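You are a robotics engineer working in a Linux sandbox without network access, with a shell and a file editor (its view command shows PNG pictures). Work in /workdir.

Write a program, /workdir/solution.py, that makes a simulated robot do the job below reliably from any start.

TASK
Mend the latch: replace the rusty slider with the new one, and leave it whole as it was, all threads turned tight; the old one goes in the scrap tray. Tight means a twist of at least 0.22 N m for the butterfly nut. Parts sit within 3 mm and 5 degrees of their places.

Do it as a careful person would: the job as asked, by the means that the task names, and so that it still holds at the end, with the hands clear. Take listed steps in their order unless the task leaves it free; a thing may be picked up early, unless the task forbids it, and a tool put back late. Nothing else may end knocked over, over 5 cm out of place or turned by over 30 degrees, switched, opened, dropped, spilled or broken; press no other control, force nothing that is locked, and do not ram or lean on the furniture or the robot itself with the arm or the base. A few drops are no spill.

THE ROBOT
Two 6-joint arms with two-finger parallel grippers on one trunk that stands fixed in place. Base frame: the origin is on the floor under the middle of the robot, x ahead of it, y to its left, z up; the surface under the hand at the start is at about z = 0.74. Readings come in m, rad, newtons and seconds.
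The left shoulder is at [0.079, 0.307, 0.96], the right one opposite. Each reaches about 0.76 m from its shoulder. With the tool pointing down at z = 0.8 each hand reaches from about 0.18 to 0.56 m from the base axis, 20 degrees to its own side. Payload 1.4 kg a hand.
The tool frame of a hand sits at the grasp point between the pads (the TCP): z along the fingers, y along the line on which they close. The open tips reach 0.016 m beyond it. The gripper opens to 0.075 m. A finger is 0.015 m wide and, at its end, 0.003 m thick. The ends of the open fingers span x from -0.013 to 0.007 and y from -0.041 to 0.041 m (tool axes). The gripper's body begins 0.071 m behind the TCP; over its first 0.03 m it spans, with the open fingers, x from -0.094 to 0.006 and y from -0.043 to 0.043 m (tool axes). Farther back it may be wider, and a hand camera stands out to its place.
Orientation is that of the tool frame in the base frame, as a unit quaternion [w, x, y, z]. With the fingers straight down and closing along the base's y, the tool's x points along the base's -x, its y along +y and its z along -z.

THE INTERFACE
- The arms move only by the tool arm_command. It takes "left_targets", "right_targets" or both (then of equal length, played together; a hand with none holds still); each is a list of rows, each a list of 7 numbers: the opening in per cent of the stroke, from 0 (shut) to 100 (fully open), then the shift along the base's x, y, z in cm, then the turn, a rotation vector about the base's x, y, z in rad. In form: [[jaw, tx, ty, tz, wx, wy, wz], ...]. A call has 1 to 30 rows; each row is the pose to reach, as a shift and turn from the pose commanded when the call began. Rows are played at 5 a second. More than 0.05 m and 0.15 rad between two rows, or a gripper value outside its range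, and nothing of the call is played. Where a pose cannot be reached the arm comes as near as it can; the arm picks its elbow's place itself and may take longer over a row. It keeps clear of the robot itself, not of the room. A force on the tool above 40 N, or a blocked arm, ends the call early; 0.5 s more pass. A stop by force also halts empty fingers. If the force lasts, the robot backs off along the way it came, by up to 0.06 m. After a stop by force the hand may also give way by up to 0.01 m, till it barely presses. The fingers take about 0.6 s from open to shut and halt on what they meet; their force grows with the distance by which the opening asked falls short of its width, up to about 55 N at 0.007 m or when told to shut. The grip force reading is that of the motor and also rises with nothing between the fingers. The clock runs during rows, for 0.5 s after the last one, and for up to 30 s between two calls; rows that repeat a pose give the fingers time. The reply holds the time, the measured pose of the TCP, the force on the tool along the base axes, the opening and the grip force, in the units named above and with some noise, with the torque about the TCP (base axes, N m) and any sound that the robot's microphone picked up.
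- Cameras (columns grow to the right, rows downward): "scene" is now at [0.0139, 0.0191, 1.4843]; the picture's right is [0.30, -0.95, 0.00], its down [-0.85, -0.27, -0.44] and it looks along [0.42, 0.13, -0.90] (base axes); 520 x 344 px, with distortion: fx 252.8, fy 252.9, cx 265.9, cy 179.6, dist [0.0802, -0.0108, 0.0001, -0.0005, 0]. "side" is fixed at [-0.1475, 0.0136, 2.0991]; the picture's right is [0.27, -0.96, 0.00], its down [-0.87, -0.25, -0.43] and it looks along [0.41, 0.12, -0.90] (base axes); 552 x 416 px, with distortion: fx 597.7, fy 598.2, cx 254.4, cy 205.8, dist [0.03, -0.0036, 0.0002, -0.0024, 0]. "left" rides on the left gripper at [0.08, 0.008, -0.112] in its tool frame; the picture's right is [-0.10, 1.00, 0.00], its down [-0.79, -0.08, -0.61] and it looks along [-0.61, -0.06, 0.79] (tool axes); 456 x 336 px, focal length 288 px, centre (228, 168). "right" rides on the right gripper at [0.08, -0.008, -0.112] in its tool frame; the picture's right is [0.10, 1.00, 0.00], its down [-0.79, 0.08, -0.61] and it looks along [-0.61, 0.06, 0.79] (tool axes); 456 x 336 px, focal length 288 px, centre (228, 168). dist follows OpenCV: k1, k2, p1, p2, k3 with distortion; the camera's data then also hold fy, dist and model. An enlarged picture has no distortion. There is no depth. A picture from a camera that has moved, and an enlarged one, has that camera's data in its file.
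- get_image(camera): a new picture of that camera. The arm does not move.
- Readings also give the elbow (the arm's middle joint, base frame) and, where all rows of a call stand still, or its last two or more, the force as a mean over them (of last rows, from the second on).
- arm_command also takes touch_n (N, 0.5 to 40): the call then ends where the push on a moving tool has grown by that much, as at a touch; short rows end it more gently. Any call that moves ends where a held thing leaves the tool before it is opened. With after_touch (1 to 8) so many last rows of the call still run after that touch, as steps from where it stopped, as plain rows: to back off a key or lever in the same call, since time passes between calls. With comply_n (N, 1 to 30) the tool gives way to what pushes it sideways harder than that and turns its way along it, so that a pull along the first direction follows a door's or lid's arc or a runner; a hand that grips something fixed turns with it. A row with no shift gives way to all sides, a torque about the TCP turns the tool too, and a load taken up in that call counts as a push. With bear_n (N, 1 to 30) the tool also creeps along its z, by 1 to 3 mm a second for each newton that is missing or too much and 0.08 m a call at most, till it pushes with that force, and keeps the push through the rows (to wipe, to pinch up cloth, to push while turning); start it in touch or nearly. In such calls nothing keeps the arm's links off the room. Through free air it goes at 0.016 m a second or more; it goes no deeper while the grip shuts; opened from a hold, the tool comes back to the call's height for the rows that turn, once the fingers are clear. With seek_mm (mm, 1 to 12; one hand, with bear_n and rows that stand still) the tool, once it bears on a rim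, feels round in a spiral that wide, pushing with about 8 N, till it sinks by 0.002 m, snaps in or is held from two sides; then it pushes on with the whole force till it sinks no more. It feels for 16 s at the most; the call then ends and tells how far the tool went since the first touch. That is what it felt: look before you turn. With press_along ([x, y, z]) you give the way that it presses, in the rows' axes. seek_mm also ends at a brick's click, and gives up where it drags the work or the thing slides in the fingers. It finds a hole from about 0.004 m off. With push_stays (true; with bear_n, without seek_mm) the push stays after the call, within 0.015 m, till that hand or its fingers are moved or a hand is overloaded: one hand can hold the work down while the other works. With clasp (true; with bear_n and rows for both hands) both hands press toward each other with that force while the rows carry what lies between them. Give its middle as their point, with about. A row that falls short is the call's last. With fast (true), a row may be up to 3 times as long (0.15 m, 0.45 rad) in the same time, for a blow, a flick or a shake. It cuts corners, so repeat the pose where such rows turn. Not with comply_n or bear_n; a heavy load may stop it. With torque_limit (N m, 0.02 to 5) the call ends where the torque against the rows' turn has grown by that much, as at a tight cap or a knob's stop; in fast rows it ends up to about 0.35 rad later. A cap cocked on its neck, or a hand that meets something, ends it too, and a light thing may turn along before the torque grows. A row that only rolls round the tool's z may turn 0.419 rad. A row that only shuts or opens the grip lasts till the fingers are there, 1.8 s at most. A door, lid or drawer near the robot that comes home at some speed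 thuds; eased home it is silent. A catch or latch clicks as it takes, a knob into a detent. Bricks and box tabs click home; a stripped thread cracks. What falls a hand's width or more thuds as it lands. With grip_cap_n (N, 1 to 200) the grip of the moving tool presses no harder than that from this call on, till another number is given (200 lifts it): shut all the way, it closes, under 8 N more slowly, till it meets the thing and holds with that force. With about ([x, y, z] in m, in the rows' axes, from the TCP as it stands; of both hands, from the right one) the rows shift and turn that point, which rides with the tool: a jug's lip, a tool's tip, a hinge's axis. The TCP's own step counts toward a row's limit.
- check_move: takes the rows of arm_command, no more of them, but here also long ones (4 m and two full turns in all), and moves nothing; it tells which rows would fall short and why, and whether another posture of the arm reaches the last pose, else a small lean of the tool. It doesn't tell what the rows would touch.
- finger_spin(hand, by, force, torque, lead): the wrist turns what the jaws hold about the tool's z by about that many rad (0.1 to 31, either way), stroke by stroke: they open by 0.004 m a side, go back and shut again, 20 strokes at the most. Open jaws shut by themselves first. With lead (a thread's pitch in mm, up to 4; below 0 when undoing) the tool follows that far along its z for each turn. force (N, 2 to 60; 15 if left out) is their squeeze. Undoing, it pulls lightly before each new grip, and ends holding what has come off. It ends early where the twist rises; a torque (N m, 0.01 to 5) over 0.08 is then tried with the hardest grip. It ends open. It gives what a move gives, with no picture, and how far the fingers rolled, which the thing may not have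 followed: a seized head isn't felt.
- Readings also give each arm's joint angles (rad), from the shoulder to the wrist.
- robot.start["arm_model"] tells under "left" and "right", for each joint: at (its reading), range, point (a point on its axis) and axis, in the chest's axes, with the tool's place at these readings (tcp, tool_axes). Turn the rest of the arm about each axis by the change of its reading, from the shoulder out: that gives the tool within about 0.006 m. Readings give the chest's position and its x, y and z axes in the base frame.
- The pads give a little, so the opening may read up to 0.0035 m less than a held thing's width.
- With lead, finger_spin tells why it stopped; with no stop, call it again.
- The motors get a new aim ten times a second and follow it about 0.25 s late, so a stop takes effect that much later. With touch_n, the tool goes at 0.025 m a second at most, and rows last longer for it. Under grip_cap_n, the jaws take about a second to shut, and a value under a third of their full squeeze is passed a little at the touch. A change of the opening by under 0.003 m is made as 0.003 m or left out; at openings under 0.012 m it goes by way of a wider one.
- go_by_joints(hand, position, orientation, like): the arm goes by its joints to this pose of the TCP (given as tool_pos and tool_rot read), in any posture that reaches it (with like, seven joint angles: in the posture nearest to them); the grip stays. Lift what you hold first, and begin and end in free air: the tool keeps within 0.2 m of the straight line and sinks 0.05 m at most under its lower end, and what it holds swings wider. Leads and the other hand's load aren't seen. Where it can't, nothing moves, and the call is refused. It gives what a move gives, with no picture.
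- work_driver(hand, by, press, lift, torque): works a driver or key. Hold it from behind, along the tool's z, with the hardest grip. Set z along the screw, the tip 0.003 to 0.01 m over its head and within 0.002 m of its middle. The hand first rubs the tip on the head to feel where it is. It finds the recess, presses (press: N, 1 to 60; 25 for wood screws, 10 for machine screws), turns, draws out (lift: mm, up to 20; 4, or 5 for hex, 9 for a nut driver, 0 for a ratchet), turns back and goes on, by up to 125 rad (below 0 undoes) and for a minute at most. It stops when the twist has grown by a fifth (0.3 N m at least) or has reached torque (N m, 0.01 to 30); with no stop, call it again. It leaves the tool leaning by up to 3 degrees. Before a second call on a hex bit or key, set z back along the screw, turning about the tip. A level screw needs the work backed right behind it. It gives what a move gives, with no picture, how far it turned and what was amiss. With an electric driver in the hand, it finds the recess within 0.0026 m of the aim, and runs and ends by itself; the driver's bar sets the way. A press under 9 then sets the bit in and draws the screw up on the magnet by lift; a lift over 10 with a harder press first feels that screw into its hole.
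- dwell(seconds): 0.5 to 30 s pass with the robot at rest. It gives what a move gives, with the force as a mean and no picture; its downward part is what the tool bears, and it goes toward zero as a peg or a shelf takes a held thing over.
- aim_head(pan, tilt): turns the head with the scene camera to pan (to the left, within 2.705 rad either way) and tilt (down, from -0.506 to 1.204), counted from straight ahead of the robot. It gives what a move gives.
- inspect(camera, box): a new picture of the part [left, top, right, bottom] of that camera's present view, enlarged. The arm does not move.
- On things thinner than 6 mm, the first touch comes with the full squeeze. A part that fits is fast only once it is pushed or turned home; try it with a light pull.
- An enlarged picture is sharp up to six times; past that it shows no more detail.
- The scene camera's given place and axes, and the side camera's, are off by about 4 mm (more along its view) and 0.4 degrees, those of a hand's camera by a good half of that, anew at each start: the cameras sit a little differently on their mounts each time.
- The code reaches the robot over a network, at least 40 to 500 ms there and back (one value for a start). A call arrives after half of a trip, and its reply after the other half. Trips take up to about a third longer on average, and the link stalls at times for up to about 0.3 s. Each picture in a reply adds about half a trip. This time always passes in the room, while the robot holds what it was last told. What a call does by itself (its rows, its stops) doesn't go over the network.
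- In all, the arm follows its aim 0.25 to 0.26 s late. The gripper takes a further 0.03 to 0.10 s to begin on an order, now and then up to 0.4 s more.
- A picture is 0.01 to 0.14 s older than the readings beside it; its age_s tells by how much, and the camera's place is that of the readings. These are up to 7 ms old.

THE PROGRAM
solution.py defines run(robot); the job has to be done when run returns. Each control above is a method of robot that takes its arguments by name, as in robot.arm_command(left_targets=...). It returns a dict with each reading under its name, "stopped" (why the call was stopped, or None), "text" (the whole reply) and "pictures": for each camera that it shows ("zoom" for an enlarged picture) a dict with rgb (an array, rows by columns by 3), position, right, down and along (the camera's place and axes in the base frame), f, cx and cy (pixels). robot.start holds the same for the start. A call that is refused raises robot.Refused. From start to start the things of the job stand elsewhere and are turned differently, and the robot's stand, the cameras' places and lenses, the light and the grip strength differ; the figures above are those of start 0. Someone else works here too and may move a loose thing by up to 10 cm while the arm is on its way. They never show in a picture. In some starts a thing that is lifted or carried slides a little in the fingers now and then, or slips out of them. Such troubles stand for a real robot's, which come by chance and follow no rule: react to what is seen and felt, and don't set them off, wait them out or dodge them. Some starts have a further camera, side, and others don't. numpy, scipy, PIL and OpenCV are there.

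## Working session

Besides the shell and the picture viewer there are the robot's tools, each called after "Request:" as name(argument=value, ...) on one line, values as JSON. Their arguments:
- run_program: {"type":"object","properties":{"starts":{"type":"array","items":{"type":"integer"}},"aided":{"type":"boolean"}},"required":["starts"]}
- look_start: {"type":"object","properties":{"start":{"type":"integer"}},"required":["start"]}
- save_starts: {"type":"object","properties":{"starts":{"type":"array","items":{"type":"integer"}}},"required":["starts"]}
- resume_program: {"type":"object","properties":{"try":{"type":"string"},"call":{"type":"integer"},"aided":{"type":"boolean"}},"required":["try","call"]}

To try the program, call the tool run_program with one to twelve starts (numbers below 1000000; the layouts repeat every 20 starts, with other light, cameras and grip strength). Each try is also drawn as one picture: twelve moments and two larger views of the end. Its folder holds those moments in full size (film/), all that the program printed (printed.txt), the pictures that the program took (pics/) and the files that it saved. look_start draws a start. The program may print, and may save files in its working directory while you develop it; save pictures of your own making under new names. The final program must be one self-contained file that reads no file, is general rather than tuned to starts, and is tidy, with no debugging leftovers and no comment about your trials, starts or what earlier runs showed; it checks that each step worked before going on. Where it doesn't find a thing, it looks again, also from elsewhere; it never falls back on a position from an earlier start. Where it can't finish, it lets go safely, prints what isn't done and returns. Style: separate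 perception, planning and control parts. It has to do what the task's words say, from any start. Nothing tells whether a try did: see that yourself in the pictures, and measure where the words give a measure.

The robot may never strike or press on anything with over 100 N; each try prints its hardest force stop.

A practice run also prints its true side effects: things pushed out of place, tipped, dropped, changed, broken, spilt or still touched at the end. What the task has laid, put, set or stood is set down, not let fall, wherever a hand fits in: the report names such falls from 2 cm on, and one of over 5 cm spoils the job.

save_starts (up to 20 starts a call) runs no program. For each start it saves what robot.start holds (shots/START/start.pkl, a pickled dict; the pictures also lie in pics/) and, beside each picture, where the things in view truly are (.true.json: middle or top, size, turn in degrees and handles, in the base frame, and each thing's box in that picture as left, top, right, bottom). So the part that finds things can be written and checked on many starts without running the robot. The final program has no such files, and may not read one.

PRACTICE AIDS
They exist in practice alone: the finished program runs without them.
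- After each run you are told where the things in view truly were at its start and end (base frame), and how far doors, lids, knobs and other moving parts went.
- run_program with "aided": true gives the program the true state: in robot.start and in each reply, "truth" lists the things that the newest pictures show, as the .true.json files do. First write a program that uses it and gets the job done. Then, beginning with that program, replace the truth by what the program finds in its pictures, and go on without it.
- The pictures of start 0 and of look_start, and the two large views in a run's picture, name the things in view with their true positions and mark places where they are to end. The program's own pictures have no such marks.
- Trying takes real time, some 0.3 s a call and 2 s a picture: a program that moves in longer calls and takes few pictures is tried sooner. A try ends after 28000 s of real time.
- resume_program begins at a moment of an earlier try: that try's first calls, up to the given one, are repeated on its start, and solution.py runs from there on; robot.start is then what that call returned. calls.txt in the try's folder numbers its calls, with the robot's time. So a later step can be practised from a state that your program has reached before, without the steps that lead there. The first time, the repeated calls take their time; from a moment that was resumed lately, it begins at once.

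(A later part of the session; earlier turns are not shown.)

```bash
cd /workdir; wc -l src/*.py dev/*.py; cat src/a_geometry.py src/b_shapes.py src/c_models.py
```

```text
    93 src/a_geometry.py
   102 src/b_shapes.py
   122 src/c_models.py
   232 src/d_fit.py
   324 src/e_scene.py
    48 src/f_handcam.py
    85 src/m_chain.py
    79 src/n_space.py
   189 src/o_plan.py
   116 src/r_arm.py
   385 src/s_hand.py
   187 src/t_job.py
    84 dev/ba.py
    42 dev/ba2.py
    44 dev/ba3.py
     4 dev/build.py
    25 dev/bundle.py
    16 dev/drops.py
     4 dev/ed.py
    18 dev/f1.py
    49 dev/f2.py
    45 dev/flex.py
    26 dev/h1.py
    13 dev/h2.py
    43 dev/kin.py
    47 dev/lib.py
    35 dev/mock.py
    17 dev/mock_stubs.py
    14 dev/mont.py
    12 dev/pegs.py
    36 dev/plan_t.py
    19 dev/rect.py
    10 dev/refit.py
     9 dev/show.py
    20 dev/srch.py
    16 dev/t.py
    15 dev/x10.py
    21 dev/x11.py
    14 dev/x9.py
    20 dev/x_base.py
    35 dev/x_drop.py
    50 dev/x_log.py
  2765 total
import itertools
from collections import Counter, namedtuple

import cv2
import numpy as np
from scipy.spatial import ConvexHull
from scipy.spatial.transform import Rotation

MM = 0.001
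DEG = np.pi / 180
UP = np.array([0.0, 0.0, 1.0])
TABLE = 0.74


class Trouble(Exception):
    """A step did not work."""


# ======================================================================================
# Geometry: poses are 4 x 4 matrices, in metres
# ======================================================================================

def pose(position=(0, 0, 0), turn=(0, 0, 0)):
    """Pose from a position and a rotation vector or matrix."""
    T = np.eye(4)
    turn = np.asarray(turn, float)
    T[:3, :3] = turn if turn.ndim == 2 else cv2.Rodrigues(turn)[0]
    T[:3, 3] = position
    return T


def frame(position, axes):
    """Pose from a position and three roughly square axes."""
    return pose(position, Rotation.from_matrix(np.array(axes, float).T).as_matrix())


def shift(x=0.0, y=0.0, z=0.0):
    return pose((x, y, z))


def roll(angle):
    return pose(turn=(angle, 0, 0))


def pitch(angle):
    return pose(turn=(0, angle, 0))


def spin(angle):
    return pose(turn=(0, 0, angle))


def inv(T):
    return pose(-T[:3, :3].T @ T[:3, 3], T[:3, :3].T)


def apply(T, points):
    return np.asarray(points, float) @ T[:3, :3].T + T[:3, 3]


def rotvec(T):
    return Rotation.from_matrix(T[:3, :3]).as_rotvec()


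def yaw_of(T):
    """The turn about the vertical that is left when a pose is set upright by the shortest way."""
    return np.arctan2(T[1, 0] - T[0, 1], T[0, 0] + T[1, 1])


def tilt_of(T):
    return np.arccos(np.clip(T[..., 2, 2], -1, 1))


def wrap(angle, period=2 * np.pi):
    return (angle + period / 2) % period - period / 2


def norm(v):
    return float(np.linalg.norm(v))


def unit(v):
    return v / np.maximum(np.linalg.norm(v, axis=-1, keepdims=True), 1e-12)


def gap(A, B):
    """The shift and the turn (6 numbers, outer axes) that take pose A to pose B."""
    return np.r_[B[:3, 3] - A[:3, 3], rotvec(B[:3, :3] @ A[:3, :3].T)]


def nudged(T, step):
    """Pose T shifted and turned about its own origin by step (6 numbers, outer axes)."""
    return pose(T[:3, 3] + step[:3], pose(turn=step[3:])[:3, :3] @ T[:3, :3])


# ======================================================================================
# Perception 1: shapes of the things (sizes in mm, z = 0 at each thing's foot)
# ======================================================================================

class Shape:
    """Convex solids, which hide what is behind them, and points along their edges."""

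    def __init__(self, step=2.0):
        self.step = step
        self.points = np.zeros((0, 3))
        self.tangents = np.zeros((0, 3))
        self.corners = []
        self.solids = []
        self.barrels = []

    @property
    def radius(self):
        return np.linalg.norm(self.points[:, :2], axis=1).max()

    @property
    def middle(self):
        return (self.points.min(0) + self.points.max(0)) / 2

    def _add(self, points, tangents):
        self.points = np.vstack([self.points, points * MM])
        self.tangents = np.vstack([self.tangents, unit(tangents)])

    def line(self, a, b):
        a, b = np.array(a, float), np.array(b, float)
        n = max(1, int(norm(b - a) / self.step + 0.37))
        self._add(a + np.outer((np.arange(n) + 0.5) / n, b - a), np.tile(b - a, (n, 1)))
        return self

    def outline(self, corners, z):
        for a, b in zip(corners, np.roll(corners, -1, axis=0)):
            self.line((*a, z), (*b, z))
        return self

    def circle(self, x, y, radius, z):
        n = max(12, int(2 * np.pi * radius / self.step))
        a = 2 * np.pi * np.arange(n) / n
        self._add(np.c_[x + radius * np.cos(a), y + radius * np.sin(a), np.full(n, z)],
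                  np.c_[-np.sin(a), np.cos(a), np.zeros(n)])
        return self

    def solid(self, corners):
        self.corners.append(np.array(corners, float) * MM)
        self.solids.append(np.unique(ConvexHull(self.corners[-1]).equations.round(7), axis=0))
        return self

    def block(self, xs, ys, zs):
        return self.solid(list(itertools.product(xs, ys, zs)))

    def prism(self, corners, low, high, foot=True):
        self.solid([(*c, z) for c in corners for z in (low, high)]).outline(corners, high)
        if foot:
            self.outline(corners, low)
        for c in corners:
            self.line((*c, low), (*c, high))
        return self

    def box(self, x0, x1, y0, y1, low, high, foot=True):
        return self.prism([(x0, y0), (x1, y0), (x1, y1), (x0, y1)], low, high, foot)

    def cylinder(self, x, y, radius, low, high, foot=True, top=True):
        a = np.arange(14) * np.pi / 7
        self.solid([(x + radius * np.cos(t), y + radius * np.sin(t), z) for t in a for z in (low, high)])
        self.barrels.append(np.array([x, y, radius, low, high]) * MM)
        if top:
            self.circle(x, y, radius, high)
        if foot:
            self.circle(x, y, radius, low)
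        return self

    def edges(self, eye):
        """Edge points and their directions, with the flanks of cylinders as seen from eye."""
        points, tangents = [self.points], [self.tangents]
        for x, y, radius, low, high in self.barrels:
            away = np.hypot(eye[0] - x, eye[1] - y)
            if away < 1.2 * radius:
                continue
            n = max(1, int((high - low) / (self.step * MM) + 0.37))
            z = low + (np.arange(n) + 0.5) / n * (high - low)
            for side in (-1, 1):
                a = np.arctan2(eye[1] - y, eye[0] - x) + side * np.arccos(radius / away)
                points.append(np.c_[np.full(n, x + radius * np.cos(a)), np.full(n, y + radius * np.sin(a)), z])
                tangents.append(np.tile(UP, (n, 1)))
        return np.vstack(points), np.vstack(tangents)

    def hides(self, eye, points, margin=-0.15 * MM):
        """Which of the points lie behind this shape, grown by margin, as seen from eye."""
        hidden = np.zeros(len(points), bool)
        for planes in self.solids:
            at_point = points @ planes[:, :3].T + planes[:, 3] - margin
            rate = planes[:, :3] @ eye + planes[:, 3] - margin - at_point
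            cross = -at_point / np.where(np.abs(rate) < 1e-12, 1e-12, rate)
            enter = np.where(rate < 0, cross, 0).max(1).clip(0)
            leave = np.where(rate >= 0, cross, 1).min(1).clip(None, 1)
            hidden |= enter < leave
        return hidden


SLIDERS, PEGS = ("rusty slider", "new slider"), ("lock", "pin")
NUTS, LEAFLETS = ("first nut", "second nut"), ("first leaflet", "second leaflet")


def plate_shape():
    s = Shape().box(-150, 150, -88, 88, 0, 4.2).box(-105, 105, -72, 72, 15, 18)
    for y in (-61, 0, 61):
        s.box(-148.5, 148.5, y - 14.4, y + 14.4, 4.2, 14)
    for side in (-1, 1):
        s.circle(-92.2, 60 * side, 5, 18.8).circle(92.2, 60 * side, 5, 18.8)
        s.box(-60, 95.7, 15.7 * side, 19.8 * side, 18, 22)
        s.cylinder(40, 52 * side, 3, 25, 38, foot=False)
    return s.circle(-28, 0, 4.5, 18)


def slider_shape():
    s = Shape().prism([(-105, -15), (98, -15), (105, -9), (105, 9), (98, 15), (-105, 15)], 0, 6)
    s.box(-105, -99, -15, 15, 6, 34)
    return s.outline([(-86, -5), (-41, -5), (-41, 5), (-86, 5)], 6).circle(20, 0, 9.5, 6)


def cover_shape():
    s = Shape().box(-28, 28, -67, 67, 0, 3.6)
    return s.cylinder(0, 0, 15, 3.6, 20).circle(0, 0, 8.3, 20)


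def lock_shape():
    s = Shape(1.0).cylinder(0, 0, 8, 2.2, 35, top=False).cylinder(0, 0, 12.05, 36.5, 51.55)
    return s.circle(0, 0, 10.55, 53).circle(0, 0, 5.25, 53.15).circle(0, 0, 3, 53.15)


def pin_shape():
    s = Shape(1.0).cylinder(0, 0, 3.5, 1.85, 19, top=False).cylinder(0, 0, 9, 19.2, 21.3, top=False)
    return s.cylinder(0, 0, 7.2, 21.3, 38.3, foot=False)


def nut_shape():
    s = Shape(1.0).cylinder(0, 0, 8, 0, 10).circle(0, 0, 4.3, 10)
    for side in (-1, 1):
        s.solid([(side * x, y, z) for x, z in ((7, 2), (7, 11), (11, 22), (19, 22), (19, 11)) for y in (-2.5, 2.5)])
    return s


def holder_shape():
    return Shape().box(-55, 55, -30, 30, 0, 40).circle(26, 0, 9.2, 40).circle(-26, 0, 4.7, 40)


def tray_shape():
    s = Shape(3.0)
    for side in (-1, 1):
        for inset, z in ((-0.5, 25), (2.5, 25), (-0.5, 1.5)):
            s.line((-112, (50 - inset) * side, z), (112, (50 - inset) * side, z))
            s.line(((125 - inset) * side, -38, z), ((125 - inset) * side, 38, z))
        s.block((-125, 125), (47.5 * side, 50 * side), (0, 25)).block((122.5 * side, 125 * side), (-50, 50), (0, 25))
    return s.block((-125, 125), (-50, 50), (0, 4))


def leaflet_shape():
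    s = Shape(6.0).box(-97, 96, -210, 210, 0, 2, foot=False)
    s.solid([(x, y, z) for x, z in ((-96, 2), (56, 265), (60, 263), (-92, 2)) for y in (-210, 210)])
    s.line((60, -210, 263), (60, 210, 263)).line((-91.5, -210, 2.2), (-91.5, 210, 2.2))
    for side in (-1, 1):
        s.line((-96, 210 * side, 2), (56, 210 * side, 265)).line((-92, 210 * side, 2), (60, 210 * side, 263))
        s.line((90, 126 * side, 2), (29, 126 * side, 210))
        s.solid([(x, 126 * side + y, z) for x, z in ((90, 2), (29, 210), (-92, 2)) for y in (-1, 1)])
    return s


def robot_shape():
    """The deck that carries the arms, and their swivels."""
    s = Shape().block((-150, 155), (-445, 445), (115, 135))
    return s.block((0, 115), (255, 360), (135, 260)).block((0, 115), (-360, -255), (135, 260))


def gripper_shape(width):
    """In the hand's frame: origin between the finger ends, z up the fingers, the camera toward -x."""
    s, half = Shape(1.0), width / 2 / MM
    for side in (-1, 1):
        def at(*corners):
            return [(x, side * (half + y), z) for x, y, z in corners]
        for path in (at((-6.55, 2, 0), (-6.55, 0, 0), (6.55, 0, 0), (40.5, 1.38, 40)),
                     at((-6.04, 3.38, 2), (-5.99, 7.71, 26.07), (-5.52, 18.44, 51))):
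            for a, b in zip(path, path[1:]):
                s.line(a, b)
        waist = ((-7, 0, 26), (-6, 7.7, 26), (29, 0, 26), (29, 7.7, 26))
        s.solid(at((-6.5, 0, 0), (-6.5, 3, 0), (6.5, 0, 0), (6.5, 3, 0), *waist))
        s.solid(at(*waist, (-5.5, 19, 51), (-7, 1, 75), (-5, 23, 75), (70, 1, 75), (70, 23, 75)))
    return s.block((-7, 94), (-62, 62), (68, 120))


SHAPES = {"plate": plate_shape(), "cover": cover_shape(), "lock": lock_shape(), "pin": pin_shape(),
          "holder": holder_shape(), "tray": tray_shape(), **dict.fromkeys(NUTS, nut_shape()),
          **dict.fromkeys(SLIDERS, slider_shape()), **dict.fromkeys(LEAFLETS, leaflet_shape()),
          "robot": robot_shape()}

# Where each part sits in the whole latch, in the plate's frame (x toward the slider's tip).
SEATS = {"cover": shift(40 * MM, 0, 25 * MM), "lock": shift(40 * MM, 0, 10 * MM), "pin": shift(-28 * MM, 0, 6 * MM),
         **{nut: shift(40 * MM, y * MM, 28.6 * MM) for nut, y in zip(NUTS, (-52, 52))},
         **dict.fromkeys(SLIDERS, shift(20 * MM, 0, 18 * MM))}
SLIDE = 121 * MM  # drawn back this far, a slider is clear of the cover

# The weight (N) of each thing that is carried, and where it acts.
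WEIGHTS = {"lock": (1.5, UP * 32 * MM), "pin": (0.15, UP * 25 * MM), "holder": (1.8, UP * 20 * MM),
           **dict.fromkeys(SLIDERS, (2.9, np.array([-7, 0, 3]) * MM))}

# Where the pegs stand in the holder, and how far above its place a peg's foot passes the rim of a hole.
HOLES = {"lock": shift(26 * MM, 0, 5 * MM), "pin": shift(-26 * MM, 0, 21 * MM)}
RIMS = {("lock", "holder"): [35 * MM], ("lock", "plate"): [35 * MM, 14 * MM],
        ("pin", "holder"): [19 * MM], ("pin", "plate"): [18 * MM, 12 * MM]}
LYING_TILTS = {"lock": 83 * DEG, "pin": 95 * DEG}

# How far a part may be shifted and turned from where it is thought to sit in a hole, in the rails, or in the tray.
PLAY = {"hole": [0.5 * MM, 0.5 * MM, 3 * MM] + [0.3 * DEG] * 3, "plate": [5 * MM, 0.5 * MM, 0.3 * MM] + [0.2 * DEG] * 3,
        "tray": [5 * MM, 5 * MM, 1 * MM, 0.5 * DEG, 0.5 * DEG, 2 * DEG]}

# The colour of each part, as ranges of redness and yellowness, and points of it that show that colour.
COLOURS = {"lock": ((0, 0.6), (0.33, 2)), "pin": ((0.55, 2), (-1, 0.35)),
           "rusty slider": ((0.3, 0.8), (0.05, 0.5)), "new slider": ((-1, 0.11), (-1, 0.13))}
HEARTS = {"lock": np.outer(np.arange(28, 48, 3), UP * MM), "pin": np.outer(np.arange(23, 37, 3), UP * MM),
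          **dict.fromkeys(SLIDERS, np.array(list(itertools.product(range(-90, 100, 12), (-10, 10), [6]))) * MM)}
```

```bash
cd /workdir; cat src/d_fit.py src/f_handcam.py
```

```text
# ======================================================================================
# Perception 2: pictures, and fitting shapes to the edges in them
# ======================================================================================

class View:
    """A picture with its pinhole camera. eye is the camera's pose as the robot reads it."""

    BINS = 12

    def __init__(self, picture):
        self.f, self.cx, self.cy = picture["f"], picture["cx"] - 0.5, picture["cy"] - 0.5
        self.rgb = np.ascontiguousarray(picture["rgb"], np.uint8)
        self.dist = np.array(picture.get("dist", np.zeros(5)), float)
        self.lens = np.array([[self.f, 0, self.cx], [0, picture.get("fy", self.f), self.cy], [0, 0, 1]])
        if self.dist.any():
            ideal = np.array([[self.f, 0, self.cx], [0, self.f, self.cy], [0, 0, 1]])
            self.rgb = cv2.undistort(self.rgb, self.lens, self.dist, None, ideal)
        self.height, self.width = self.rgb.shape[:2]
        axes = np.c_[picture["right"], picture["down"], picture["along"]]
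        self.eye = pose(picture["position"], Rotation.from_matrix(axes).as_matrix())
        self.blind = np.zeros((self.height, self.width), bool)
        r, g, b = cv2.split(cv2.GaussianBlur(self.rgb.astype(np.float32), (0, 0), 0.7))
        self.colour = cv2.merge([(r + g + b) / 3, 1.3 * (r - g), 0.8 * (g - b)])
        self.hue = cv2.GaussianBlur(np.dstack([np.log((r + 4) / (g + 4)), 0.7 * np.log((g + 4) / (b + 4))]), (0, 0), 0.7)
        level = cv2.GaussianBlur((r + g + b) / 3, (0, 0), 2.0)[..., None] + 25
        self.du = cv2.Sobel(self.colour, cv2.CV_32F, 1, 0, scale=1 / 8) / level
        self.dv = cv2.Sobel(self.colour, cv2.CV_32F, 0, 1, scale=1 / 8) / level
        self._closeness = {}

    def pixels(self, points):
        """Pixels of points given in the camera's frame."""
        return points[..., :2] / np.maximum(points[..., 2:], 1e-3) * self.f + (self.cx, self.cy)

    def rays(self, pixels):
        flat = (np.asarray(pixels, float) - (self.cx, self.cy)) / self.f
        return np.concatenate([flat, np.ones_like(flat[..., :1])], axis=-1)

    def shows(self, pixels, border=2):
        u, v = np.rint(pixels).astype(int).T
        inside = (u >= border) & (u < self.width - border) & (v >= border) & (v < self.height - border)
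        return inside & ~self.blind[v.clip(0, self.height - 1), u.clip(0, self.width - 1)]

    def box(self, middle, half):
        """A part of the picture, of the picture's shape, that reaches at least half pixels from middle each way."""
        size = np.array([self.width, self.height])
        half = size * np.clip(np.max(half / size), 1 / 12, 1 / 2)
        middle = np.clip(middle, half, size - half)
        return np.rint(np.r_[middle - half, middle + half]).astype(int).tolist()

    def silhouette(self, parts, margin=3):
        """The pixels on or near any of the (shape, pose in the camera)."""
        mask = np.zeros((self.height, self.width), np.uint8)
        for shape, T in parts:
            for corners in shape.corners:
                pixels = self.pixels(apply(T, corners)).clip(-9999, 9999)
                cv2.fillConvexPoly(mask, cv2.convexHull(np.rint(pixels).astype(np.int32)), 1)
        return cv2.dilate(mask, np.ones((2 * margin + 1,) * 2)) > 0

    def coloured(self, name):
        """A map that is 1 where the picture has a part's colour."""
        low, high = np.transpose(COLOURS[name])
        return ((self.hue > low) & (self.hue < high)).all(2).astype(np.float32)

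    @staticmethod
    def clearness(contrast):
        return contrast ** 2 / (contrast ** 2 + 0.025 ** 2)

    def edges_across(self, pixels, normals, reach):
        """Offsets and clearness (0 to 1) of the edges met along each normal, within reach."""
        steps = np.arange(-reach - 0.5, reach + 0.75, 0.5)
        at = (pixels[:, None] + steps[:, None] * normals[:, None]).astype(np.float32)
        du, dv = (cv2.remap(d, at[..., 0], at[..., 1], cv2.INTER_CUBIC) for d in (self.du, self.dv))
        nu, nv = normals[:, 0, None, None], normals[:, 1, None, None]
        across = np.linalg.norm(du * nu + dv * nv, axis=2)
        along = np.linalg.norm(dv * nu - du * nv, axis=2)
        before, here, after = across[:, :-2], across[:, 1:-1], across[:, 2:]
        peak = (here > before) & (here >= after)
        offsets = steps[1:-1] + 0.25 * ((after - before) / np.maximum(2 * here - before - after, 1e-9)).clip(-1, 1)
        aligned = (here ** 2 / (here ** 2 + along[:, 1:-1] ** 2 + 1e-12)) ** 4
        foremost = here / (cv2.dilate(here, np.ones((1, 11))) + 1e-9)
        return offsets, peak * aligned * self.clearness(here) * np.minimum(1, 2 * foremost) ** 2

    def bins(self, normal_u, normal_v):
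        return np.rint(np.arctan2(normal_v, normal_u) * (self.BINS / np.pi)).astype(int) % self.BINS

    def closeness(self, blur):
        """For each edge direction, a map of how near a clear edge of that direction is."""
        if blur not in self._closeness:
            uu, vv, uv = ((a * b).sum(2) for a, b in ((self.du, self.du), (self.dv, self.dv), (self.du, self.dv)))
            angle = 0.5 * np.arctan2(2 * uv, uu - vv)
            contrast = np.sqrt(np.hypot(uu - vv, 2 * uv))
            du, dv = ((contrast * f(angle) * 4000).astype(np.int16) for f in (np.cos, np.sin))
            edge = (cv2.Canny(du, dv, 60, 120, L2gradient=True) > 0) & ~self.blind
            maps = []
            for k in range(self.BINS):
                mine = edge & (np.abs(wrap(angle - k * np.pi / self.BINS, np.pi)) < np.pi / self.BINS)
                away = cv2.distanceTransform((~mine).astype(np.uint8), cv2.DIST_L2, 3).clip(0, 99)
                maps.append(np.where(self.blind, 0.4, np.exp(-0.5 * (away / blur) ** 2)))
            self._closeness[blur] = np.array(maps, np.float32)
        return self._closeness[blur]


def visible_edges(view, parts, T, covers=(), spacing=2.5, border=2):
    """Edge points and directions (own frame) of a group of (shape, pose) whose pose in the camera is T.

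    covers are (shape, pose in the camera) of other things that may be in the way."""
    eye = inv(T)[:3, 3]
    points, tangents = [], []
    for shape, P in parts:
        p, t = shape.edges(apply(inv(P), eye))
        p, t = apply(P, p), t @ P[:3, :3].T
        pixels = view.pixels(apply(T, p))
        length = np.linalg.norm(view.pixels(apply(T, p + t * shape.step * MM)) - pixels, axis=1)
        keep = np.diff(np.floor(np.cumsum(np.minimum(length / spacing, 1))), prepend=0) > 0
        keep &= view.shows(pixels, border) & (apply(T, p)[:, 2] > 0.03)
        points.append(p[keep])
        tangents.append(t[keep])
    points, tangents = np.vstack(points), np.vstack(tangents)
    hidden = np.zeros(len(points), bool)
    for shape, P in parts:
        hidden |= shape.hides(apply(inv(P), eye), apply(inv(P), points))
    for shape, P in covers:
        hidden |= shape.hides(inv(P)[:3, 3], apply(inv(P) @ T, points), 1.5 * MM)
    return points[~hidden], tangents[~hidden]


def outline_in(view, T, points, tangents):
    """Camera-frame points, their pixels and the normals of their edges in the picture."""
    seen = apply(T, points)
    pixels = view.pixels(seen)
    along = unit(view.pixels(apply(T, points + 1e-4 * tangents)) - pixels)
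    return seen, pixels, np.c_[-along[:, 1], along[:, 0]]


def slid_means(maps, layers, pixels, reach):
    """The mean of the maps' values at some pixels, each in its own layer, when slid by up to reach pixels each way."""
    total = np.zeros((2 * reach + 1,) * 2, np.float32)
    for k, (u, v) in zip(layers, np.rint(pixels).astype(int) - reach):
        part = maps[k, max(v, 0):max(v + len(total), 0), max(u, 0):max(u + len(total), 0)]
        total[max(-v, 0):, max(-u, 0):][:part.shape[0], :part.shape[1]] += part - 0.25
    return total / max(len(pixels), 1) + 0.25


def edge_scores(view, pixels, normals, reach):
    """How well an outline meets the picture's edges when it is slid about."""
    return slid_means(view.closeness(2.5), view.bins(*normals.T), pixels, reach)


def colour_scores(view, name, T, reach=0):
    """How much of a part, at pose T in the camera, shows its colour when it is slid about."""
    return slid_means(view.coloured(name)[None], itertools.repeat(0), view.pixels(apply(T, HEARTS[name])), reach)


class Fit:
    """The pose of a group of shapes that best explains a picture, starting from a guess.

    eye and guess are poses in one frame. spread holds how far the guess may be off: three shifts,
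    and three turns about pivot, along that frame's axes. quality is the share of the count edge points
    that meet an edge of the picture, and weakest that share for the direction of edges that fares worst."""

    def __init__(self, view, eye, parts, guess, spread, pivot=None, covers=()):
        self.view, self.parts, self.guess = view, parts, guess
        self.to_camera = inv(eye)
        self.pivot = shift(*(guess[:3, 3] if pivot is None else pivot))
        self.spread = np.asarray(spread, float)
        self.covers = [(shape, self.to_camera @ P) for shape, P in covers]
        self.step, self.quality, self.weakest, self.count = np.zeros(6), 0.0, 0.0, 0
        self._solve()
        self.pose = self._moved(self.step)

    def _moved(self, step):
        return nudged(self.pivot, step) @ inv(self.pivot) @ self.guess

    def _edges(self, step, spacing=2.5):
        return visible_edges(self.view, self.parts, self.to_camera @ self._moved(step), self.covers, spacing)

    def _outline(self, step, edges):
        """Pixels and normals of the edges, and how fast they move along the normals with the step."""
        T = self._moved(step)
        seen, pixels, normals = outline_in(self.view, self.to_camera @ T, *edges)
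        way = np.c_[normals, -(normals * seen[:, :2]).sum(1) / seen[:, 2]] * self.view.f / seen[:, 2:]
        way = way @ self.to_camera[:3, :3]
        lever = apply(T, edges[0]) - self.pivot[:3, 3] - step[:3]
        return pixels, normals, np.c_[way, np.cross(lever, way)]

    def _starts(self):
        """The likeliest rough steps, found by sliding the outline over the picture at several turns."""
        edges = self._edges(self.step, 5.0)
        if len(edges[0]) < 8:
            return []
        pixels, normals, rates = self._outline(self.step, edges)
        firmness = np.diag(len(pixels) * 4 / self.spread ** 2)
        per_pixel = np.linalg.solve(rates.T @ rates + firmness / 20, rates.T @ normals)
        slid = np.linalg.lstsq(normals, rates, rcond=1e-3)[0]
        reach = int(np.clip(2.8 * np.linalg.norm(slid * self.spread, axis=1).max(), 5, 90))
        wander = np.linalg.inv((slid * self.spread ** 2) @ slid.T + np.eye(2))
        grid = np.stack(np.meshgrid(*[np.arange(-reach, reach + 1)] * 2), axis=-1)
        cost = 0.006 * ((grid @ wander) * grid).sum(-1)
        warp = np.sqrt(np.mean((rates - normals @ slid) ** 2, axis=0)) * self.spread
        found = []
        for turn in np.linspace(-2.5, 2.5, 2 * min(int(warp[5] / 1.4 + 0.5), 8) + 3)[1:-1]:
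            step = np.r_[np.zeros(5), turn * self.spread[5]]
            moved, turned, _ = self._outline(step, edges)
            scores = edge_scores(self.view, moved, turned, reach) - cost - 0.006 * turn ** 2
            peaks = np.argwhere(scores >= cv2.dilate(scores, np.ones((7, 7))))
            found += [(scores[v, u], step + per_pixel @ grid[v, u]) for v, u in peaks]
        found.sort(key=lambda item: -item[0])
        return [step for score, step in found[:4] if score > 0.85 * found[0][0]]

    def _refine(self, step):
        for widths in ((4, 3, 3, 2), (2, 1.5, 1.5, 1.2), (1, 1, 1)):
            edges = self._edges(step)
            if len(edges[0]) < 8:
                return step, 0.0, 0.0, 0
            for width in widths:
                pixels, normals, rates = self._outline(step, edges)
                offsets, clearness = self.view.edges_across(pixels, normals, round(2.5 * width) + 1)
                pull = clearness * np.exp(-0.5 * (offsets / width) ** 2)
                offset = offsets[np.arange(len(pull)), pull.argmax(1)]
                weight = pull.max(1) ** 2 / (pull.sum(1) + 0.05)
                normal = rates.T @ (rates * weight[:, None]) / 9 + np.diag(self.spread ** -2)
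                step = step + np.linalg.solve(normal, rates.T @ (weight * offset) / 9 - step / self.spread ** 2)
        met = np.linalg.solve(normals.T @ normals + 0.1 * np.eye(2), normals.T @ (normals * weight[:, None]))
        return step, float(weight.mean()), float(np.linalg.eigvals(met).real.min()), len(weight)

    def _solve(self):
        tries = [self._refine(step) for step in self._starts()]
        if tries:
            self.step, self.quality, self.weakest, self.count = max(
                tries, key=lambda t: t[1] - 0.002 * np.sum((t[0] / self.spread) ** 2))


class HandCamera:
    """Tells where a hand truly is beside a thing, and how a thing sits in its fingers."""

    def __init__(self, robot, side, read):
        self.robot, self.side = robot, side
        self.first = View(robot.start["pictures"][side])
        self.given = self.mount = inv(read) @ self.first.eye  # its pose on the hand, as told and as measured

    def view(self, points=None):
        """A new picture; with points (hand's frame), enlarged around them."""
        if points is None:
            return View(self.robot.get_image(camera=self.side)["pictures"][self.side])
        pixels = self.first.pixels(apply(inv(self.mount), points))
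        box = self.first.box((pixels.min(0) + pixels.max(0)) / 2, np.ptp(pixels, axis=0) / 2 + 18)
        return View(self.robot.inspect(camera=self.side, box=box)["pictures"]["zoom"])

    def reading(self, view):
        """The hand's pose as the motors read it when the picture was taken."""
        return view.eye @ inv(self.given)

    def calibrate(self, width):
        """Measure on the fingers how the camera sits."""
        fingers = gripper_shape(width)
        fingers.solids = []
        view = self.view(fingers.points[fingers.points[:, 2] < 26 * MM])
        fit = Fit(view, self.given, [(fingers, np.eye(4))], np.eye(4), [3 * MM] * 3 + [0.12 * DEG] * 3)
        if fit.quality > 0.5:
            self.mount = inv(fit.pose) @ self.given
        return fit.quality > 0.5

    def locate(self, view, hand, parts, place, doubt, covers):
        """The hand's true pose, from the parts of a thing at a place; None if they are not there."""
        spread = np.array([4 * MM] * 3 + [1 * DEG, 1 * DEG, 1.3 * DEG]) * doubt
        fit = Fit(view, hand @ self.mount, parts, place, spread, hand[:3, 3], covers)
        sound = fit.count > 45 and fit.quality > 0.3 and fit.weakest > 0.22 and np.abs(fit.step / spread).max() < 4
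        return place @ inv(fit.pose) @ hand if sound else None

    def in_fingers(self, name, hold, width):
        """The pose of a held thing in the hand's frame, near the one expected; None if it is not there."""
        view = self.view(apply(hold, SHAPES[name].points) if name in PEGS else None)
        for doubt in (1, 4):
            spread = [2 * MM * doubt, 0.7 * MM, 2 * MM * doubt, 1 * DEG, 2.5 * DEG * doubt, 1 * DEG]
            fit = Fit(view, self.mount, [(SHAPES[name], np.eye(4))], hold, spread, UP * 6 * MM, [(gripper_shape(width), np.eye(4))])
            if fit.quality > 0.33:
                return fit.pose
        return None
```

```bash
cd /workdir; cat src/s_hand.py
```

```text
# ======================================================================================
# Control 2: what a hand can do
# ======================================================================================

class Hand:
    """An arm with its camera and what it holds."""

    FAR, NEAR = 1.6, 0.6  # how doubtful the hand's pose is after a long and after a short move
    TIGHT = 0.5  # N m as read, which leaves room for the joints' friction over the 0.22 N m that are asked

    def __init__(self, robot, side, scene):
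        self.arm, self.scene = Arm(robot, side), scene
        self.camera = HandCamera(robot, side, self.arm.read)
        self.calibrated = self.camera.calibrate(self.arm.width)
        self.load = self.hold = self.grip = None  # the held thing, its pose in the hand's frame, and the grip on it
        self.railed = False  # whether the held thing is a slider that may reach under the cover
        self.parked = False
        self.missed = None  # the thing that the last look did not find

    @property
    def way(self):
        """How the load is held, for the planner."""
        return self.arm.side, self.grip._replace(pose=inv(self.hold))

    # ---- looking

    def own_shapes(self):
        hand = self.arm.pose
        return [(gripper_shape(self.arm.width), hand)] + ([(SHAPES[self.load], hand @ self.hold)] if self.load else [])

    def view(self, points=None):
        """A new picture, and the camera's true pose."""
        view = self.camera.view(points)
        self.arm.read = self.camera.reading(view)
        return view, self.arm.pose @ self.camera.mount

    def look(self, name, doubt):
        """Correct the hand's pose by a look at a free-lying thing.

        A large correction means that the thing has been moved, unless it stays when the thing has been found anew."""
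        arm, scene, (view, _) = self.arm, self.scene, self.view()
        first = not arm.faults.any()
        most = np.inf if name == self.missed else (26 if first else 16) * MM
        for wide in (2.5, 4) if first else (doubt, 2 * doubt):
            seen = self.camera.locate(view, arm.pose, scene.group(name), scene.pose(name), wide, self.own_shapes() + scene.others(name))
            if seen is not None and norm(gap(arm.pose, seen)[:2]) < most:
                self.missed = None
                arm.correct(seen)
                return view, arm.pose @ self.camera.mount
        self.missed = name
        raise Trouble(f"the {name} is not where it was")

    def look_at_part(self, name):
        """Where a part sits in its carrier."""
        carrier, place = self.scene.places[name]
        fit = self.scene.measure(name, carrier, place, *self.look(carrier, self.NEAR), self.own_shapes())
        if fit.quality < 0.3 or fit.weakest < 0.2:
            raise Trouble(f"the {name} is not to be seen in its place")
        return fit.pose

    def study(self, name):
        """Correct a fallen part's pose by a close look."""
        T, middle = self.scene.pose(name), shift(*SHAPES[name].middle)
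        around = apply(inv(self.arm.pose) @ T @ middle, np.vstack([np.eye(3), -np.eye(3)]) * 36 * MM)
        guesses = [T @ middle @ pitch(nod * (12 if name in PEGS else 4) * DEG) @ inv(middle) for nod in (0, -1, 1)]
        spread = [6 * MM, 6 * MM, 6 * MM] + [6 * DEG, 6 * DEG, (6 if name in PEGS else 3) * DEG]
        fit = Search(self.scene, name).fit(*self.view(around if name in PEGS else None), guesses, spread, self.own_shapes())
        if fit.quality < 0.3:
            raise Trouble(f"the {name} is not where it seemed to lie")
        self.scene.put(name, fit.pose)

    def feel_load(self):
        name = self.load
        if self.has_lost_load():
            raise Trouble(f"the {name} has slipped from the fingers")

    def has_lost_load(self):
        lost = self.load and self.arm.width < self.grip.width - 4 * MM
        if lost:
            self.scene.last[self.load] = self.arm.pose @ self.hold
            self.unload()
        return lost

    def see_load(self):
        self.feel_load()
        hold = self.camera.in_fingers(self.load, self.hold, self.arm.width)
        if hold is None:
            raise Trouble(f"the {self.load} is not to be seen in the fingers")
        self.hold = hold

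    # ---- moving

    def travel(self, target):
        arm = self.arm
        legs = Space(self.scene.others()).route(arm.chain, arm.pose, target, max(arm.jaw, arm.width if self.load else 0), self.load, self.hold)
        self.parked = False
        arm.follow(legs, 20 * MM if self.load else 30 * MM)
        self.feel_load()

    def park(self):
        if not self.parked:
            self.travel(self.arm.chain.parked)
            self.parked = True

    @property
    def low(self):
        return self.arm.pose[2, 3] < TABLE + 55 * MM or not (self.load or self.arm.jaw)

    def rise(self):
        self.arm.move(shift(z=HOVER) @ self.arm.pose, 8 * MM)
        self.feel_load()

    def carrying(self, T, press=0.0, point=(0, 0, 0), urge=0.0):
        """The hand's aim that puts the load at a pose, where a point of it presses down and is urged along its x."""
        hand = T @ inv(self.hold)
        return nudged(hand, self.arm.give(hand, urge * T[:3, 0] - press * UP, apply(self.hold, point)))

    def load_from(self, T):
        """The load's position in the frame T."""
        return (inv(T) @ self.arm.pose @ self.hold)[:3, 3]

    def bear(self):
        """From the next move on, bear the load's weight."""
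        weight, point = WEIGHTS[self.load]
        self.arm.burden = (weight * UP, apply(self.hold, point))

    def unload(self):
        self.load, self.railed, self.arm.burden = None, False, np.zeros((2, 3))

    # ---- taking and leaving

    def reach_round(self, name, grip):
        """Bring the open fingers round a thing."""
        arm, scene = self.arm, self.scene
        arm.jaw, self.grip = grip.opening, grip
        self.travel(shift(z=HOVER) @ scene.pose(name) @ grip.pose)
        self.calibrated = self.calibrated or self.camera.calibrate(arm.width)
        self.sight(name, self.FAR)
        target = scene.pose(name) @ grip.pose
        above = apply(scene.pose(name), SHAPES[name].points)[:, 2].max() - target[2, 3] + 4 * MM
        arm.settle(shift(z=min(above, 28 * MM)) @ target, 2.5 * MM, 8 * MM)
        self.sight(name, self.NEAR)
        self.centre_on(name)

    def sight(self, name, doubt):
        scene = self.scene
        if scene.astray(name):
            self.study(name)
        elif name in SLIDERS and scene.carrier(name) and doubt == self.NEAR:
            scene.put(name, self.look_at_part(name), scene.carrier(name))
        else:
            self.look(scene.root(name), doubt)

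    def centre_on(self, name):
        arm, target = self.arm, self.scene.pose(name) @ self.grip.pose
        arm.glide(target, pace=4 * MM)
        if norm(gap(arm.pose, target)[:2]) > 1.5 * MM:
            arm.glide(shift(*gap(arm.pose, target)[:2] / 2) @ target)
        if norm(gap(arm.pose, target)[:3]) > 6 * MM:
            raise Trouble(f"the fingers do not get round the {name}")

    def shut_on(self, name):
        self.arm.set_jaw(0)
        if abs(self.arm.width - self.grip.width) > 3.5 * MM:
            raise Trouble(f"the fingers have missed the {name}")

    def take(self, name):
        """Shutting on a thing, the fingers bring it to their middle and square it with their faces."""
        self.shut_on(name)
        off = inv(self.arm.pose) @ self.scene.pose(name) @ self.grip.pose
        self.load, self.hold = name, shift(off[0, 3], 0, off[2, 3]) @ pitch(rotvec(off)[1]) @ inv(self.grip.pose)
        self.railed = name in SLIDERS and self.scene.carrier(name) == "plate"
        self.scene.take(name)
        self.bear()

    def let_go(self, opening=None):
        """Ease off, open the fingers and lift them clear."""
        arm = self.arm
        self.unload()
        arm.move(arm.pose, 5 * MM)
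        arm.set_jaw(opening or self.grip.opening)
        self.rise()

    def leave(self, spot):
        self.feel_load()
        self.scene.put(self.load, spot.place, spot.carrier)
        self.let_go(opening_at(spot, self.grip))

    def break_off(self):
        """Get into free air after a trouble; a load that sits in rails or in a hole is left there."""
        self.arm.play([self.arm.command])
        if not self.load or self.has_lost_load():
            return self.let_go() if self.low else None
        if self.load == "holder":
            return self.let_go()
        if self.railed:
            x = self.load_from(self.scene.pose("plate") @ SEATS[self.load])[0]
            return self.leave(Spot("plate", SEATS[self.load] @ shift(x)))
        for carrier, places in (("plate", SEATS), ("holder", HOLES)):
            if self.load in PEGS and self.scene.knows(carrier):
                x, y, z = self.load_from(self.scene.pose(carrier) @ places[self.load])
                if np.hypot(x, y) < 4 * MM and z < RIMS[self.load, carrier][0] / 2:
                    return self.leave(Spot(carrier, places[self.load] @ shift(z=max(z, 0))))
        return self.rise() if self.low else None

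    def set_down(self, spot, T):
        """Lower the load onto a spot, at pose T, till it rests there."""
        arm = self.arm
        above = self.carrying(shift(z=HOVER) @ T)
        aside = shift(*apply(spin(yaw_of(above)), (-30 * MM, 0, 0)))  # from there the load does not hide the tray's rim
        self.travel(aside @ above if spot.carrier else above)
        self.see_load()
        if spot.carrier:
            self.look(spot.carrier, self.FAR)
        arm.settle(self.carrying(shift(z=28 * MM) @ T), 3 * MM, 8 * MM)
        for depth in np.array([6, 13, 20]) * MM:
            arm.glide(self.carrying(shift(z=-depth) @ T), pace=4 * MM)
            self.feel_load()
            height = gap(T, arm.pose @ self.hold)[2]
            if height > 3 * MM - depth:
                break
        if not 3 * MM - depth < height < 12 * MM:
            raise Trouble(f"the {self.load} does not come to rest where it should")
        self.leave_near(spot, T)

    def drag(self, spot):
        """Move the load along the table to a spot close by."""
        self.arm.glide(self.carrying(spot.place, 0.5))
        if norm(self.load_from(spot.place)) > 8 * MM:
            raise Trouble(f"the {self.load} does not move aside")
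        self.leave_near(spot, spot.place)

    def leave_near(self, spot, T):
        """Leave the load where it has come to rest, near a spot whose pose is T."""
        rested = nudged(T, gap(T, self.arm.pose @ self.hold) * (1, 1, 0, 0, 0, 1))
        self.leave(spot._replace(place=spot.place @ inv(T) @ rested))

    # ---- lock and pin

    def draw_peg(self, carrier):
        """Pull the held peg straight out, and see that its carrier stays down."""
        arm, start = self.arm, self.arm.pose
        for pull in np.array([12, 22, 34, 48]) * MM:
            arm.glide(shift(z=pull) @ start, pace=1.5 * MM)
            self.feel_load()
            if gap(start, arm.pose)[2] > pull / 2:
                break
        else:
            raise Trouble(f"the {self.load} does not come out")
        arm.glide(shift(z=max(pull, RIMS[self.load, carrier][0] + 10 * MM)) @ start, pace=2 * MM)
        self.see_load()
        self.look(carrier, self.NEAR)

    def pass_rim(self, T, rim, press):
        """Rest the peg's foot lightly on a rim and circle outward till it sinks in; tells whether it did."""
        self.feel_load()
        for inner, outer in np.array([(0, 0.1), (0.6, 1.9), (1.9, 3.2)]) * MM:
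            spiral = [shift(r * np.cos(r / (0.16 * MM)), r * np.sin(r / (0.16 * MM)), -0.5 * MM) for r in np.arange(inner, outer, 0.1 * MM)]
            pressing = [self.carrying(step @ shift(z=rim) @ T, press) for step in (*spiral, shift(z=-0.5 * MM), shift(z=-5 * MM))]
            self.arm.glide(*([] if inner else [self.carrying(shift(z=rim) @ T)]), *pressing, pace=2 * MM)
            if self.load_from(T)[2] < rim - 3.5 * MM:
                return True
        return False

    def insert_peg(self, spot, T):
        """Lead the held peg down its hole; where it stays on a rim, lift it, look again and try anew."""
        arm = self.arm
        self.travel(self.carrying(shift(z=HOVER) @ T))
        self.look(spot.carrier, self.FAR)
        for inner, rim in enumerate(RIMS[self.load, spot.carrier]):
            for attempt in range(4):
                if attempt or not inner:
                    arm.settle(self.carrying(shift(z=rim + 5 * MM) @ T), 2 * MM, 6 * MM)
                    self.see_load()
                    self.look(spot.carrier, self.NEAR)
                    arm.settle(self.carrying(shift(z=rim + 3.5 * MM) @ T), 1 * MM)
                if self.pass_rim(T, rim, 2.5 + attempt if inner else 1.2):
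                    break
            else:
                raise Trouble(f"the {self.load} does not find its hole")
        self.sink(T)

    def sink(self, T):
        for press in (1, 3, 5):
            self.arm.glide(self.carrying(T), self.carrying(T, press), pace=2 * MM)
            if self.load_from(T)[2] < 8 * MM:
                return
        raise Trouble(f"the {self.load} sticks in its hole")

    def push_home(self, T):
        """Press the held peg into the latch till it snaps in, or harder than any push fit needs, and let it go."""
        arm, name = self.arm, self.load
        home = shift(z=-self.load_from(T)[2]) @ arm.pose @ self.hold
        arm.sounds = ""
        for force in (8, 13, 18, 23, 27):
            arm.glide(self.carrying(home, force), pace=4 * MM)
            if "snap" in arm.sounds:
                break
        arm.move(self.carrying(home, 2), 4 * MM)
        self.leave(Spot("plate", SEATS[name]))
        if arm.sounds.rfind("pop") > arm.sounds.rfind("snap"):
            raise Trouble(f"the {name} has come loose again")

    # ---- sliders

    def shove(self, name, end):
        """Push a slider along its rails with one of the open fingers, so that it cannot be wedged."""
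        arm, scene, grip = self.arm, self.scene, self.grip
        seat = scene.pose("plate") @ SEATS[name]
        here = (inv(seat) @ scene.pose(name))[0, 3]
        play = np.sign(end - here) * (arm.width - grip.width) / 2
        for stop in np.linspace(here, end, int(abs(end - here) / (28 * MM)) + 2)[1:]:
            arm.glide(seat @ shift(stop + play) @ grip.pose, pace=4 * MM)
            here = (inv(seat) @ arm.pose)[0, 3] - grip.pose[0, 3] - play
            scene.put(name, SEATS[name] @ shift(here), "plate")
            if abs(here - stop) > 10 * MM:
                raise Trouble(f"the {name} does not slide")
        self.centre_on(name)

    def slide(self, seat, end, urge=0.0, press=2.0):
        """Slide the held slider between its rails toward a distance from its seat; returns the one it gets to.

        If the soft arm were merely left behind, it would twist the slider and wedge it; urged on, it does not."""
        self.arm.glide(self.carrying(seat @ shift(end), press, (max(0, -end - 50 * MM) * 0.8, 0, 0), urge), pace=4 * MM)
        self.feel_load()
        return self.load_from(seat)[0]

    def draw_slider(self, seat):
        """Draw the held slider's tip from under the cover, see that it is clear, and lift it."""
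        for urge in (2.5, 4.5, 7):
            self.slide(seat, 2 * MM - SLIDE, -urge)
            self.look("plate", self.FAR)
            if self.load_from(seat)[0] < 4 * MM - SLIDE:
                self.railed = False
                return self.rise()
        raise Trouble(f"the {self.load} does not come clear of the cover")

    def enter_slider(self, seat):
        """Lay the held slider between the rails and push its tip under the cover, so far that it lies by itself."""
        arm, entry, tip = self.arm, seat @ shift(-SLIDE), np.array([100 * MM, 0, 0])
        self.travel(self.carrying(shift(z=HOVER) @ entry))
        self.see_load()
        self.look("plate", self.FAR)
        for sway in np.array([3, 6, 9]) * MM:
            arm.settle(self.carrying(shift(z=12 * MM) @ entry), 2 * MM, 6 * MM)
            self.see_load()
            self.look("plate", self.NEAR)
            arm.settle(self.carrying(shift(z=8 * MM) @ entry), 1 * MM)
            swaying = [entry] + [entry @ shift(0, side * sway, -2 * MM) for side in (1, -1, 0.5, -0.3, 0)]
            arm.glide(*(self.carrying(T, 1.0, tip) for T in swaying), pace=1.5 * MM)
            self.slide(seat, -SLIDE, 0, 4.5)
            self.railed = True
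            if any(self.slide(seat, 26 * MM - SLIDE, urge, 4.5) > 18 * MM - SLIDE for urge in (2.5, 4.5)):
                return self.leave(Spot("plate", SEATS[self.load] @ shift(self.load_from(seat)[0])))
            self.draw_slider(seat)
        raise Trouble(f"the {self.load} does not go under the cover")

    def seat_slider(self, seat):
        """Slide the held slider to its very place; the shut fingers tell where it is."""
        aim = 0.0
        for _ in range(12):
            self.look("plate", self.NEAR)
            if abs(self.load_from(seat)[0]) < 0.7 * MM:
                return self.leave(Spot("plate", SEATS[self.load]))
            aim = np.clip(aim - 0.8 * self.slide(seat, aim), -10 * MM, 10 * MM)
        raise Trouble(f"the {self.load} does not come to its place")

    # ---- nuts

    def turn_nut(self, nut, grip):
        """One clockwise stroke on a nut; tells whether it ended tight."""
        arm = self.arm
        self.reach_round(nut, grip)
        self.shut_on(nut)
        start, axis = arm.pose, shift(*self.scene.pose(nut)[:3, 3])
        for angle in np.arange(0.08, 0.9, 0.06):
            arm.move(axis @ spin(-angle) @ inv(axis) @ start, 3 * MM)
            twist = arm.torque[2]
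            if twist > self.TIGHT:
                break
        self.scene.put(nut, self.scene.places[nut][1] @ spin(gap(start, arm.pose)[5]), "plate")
        self.let_go()
        return twist > self.TIGHT
```

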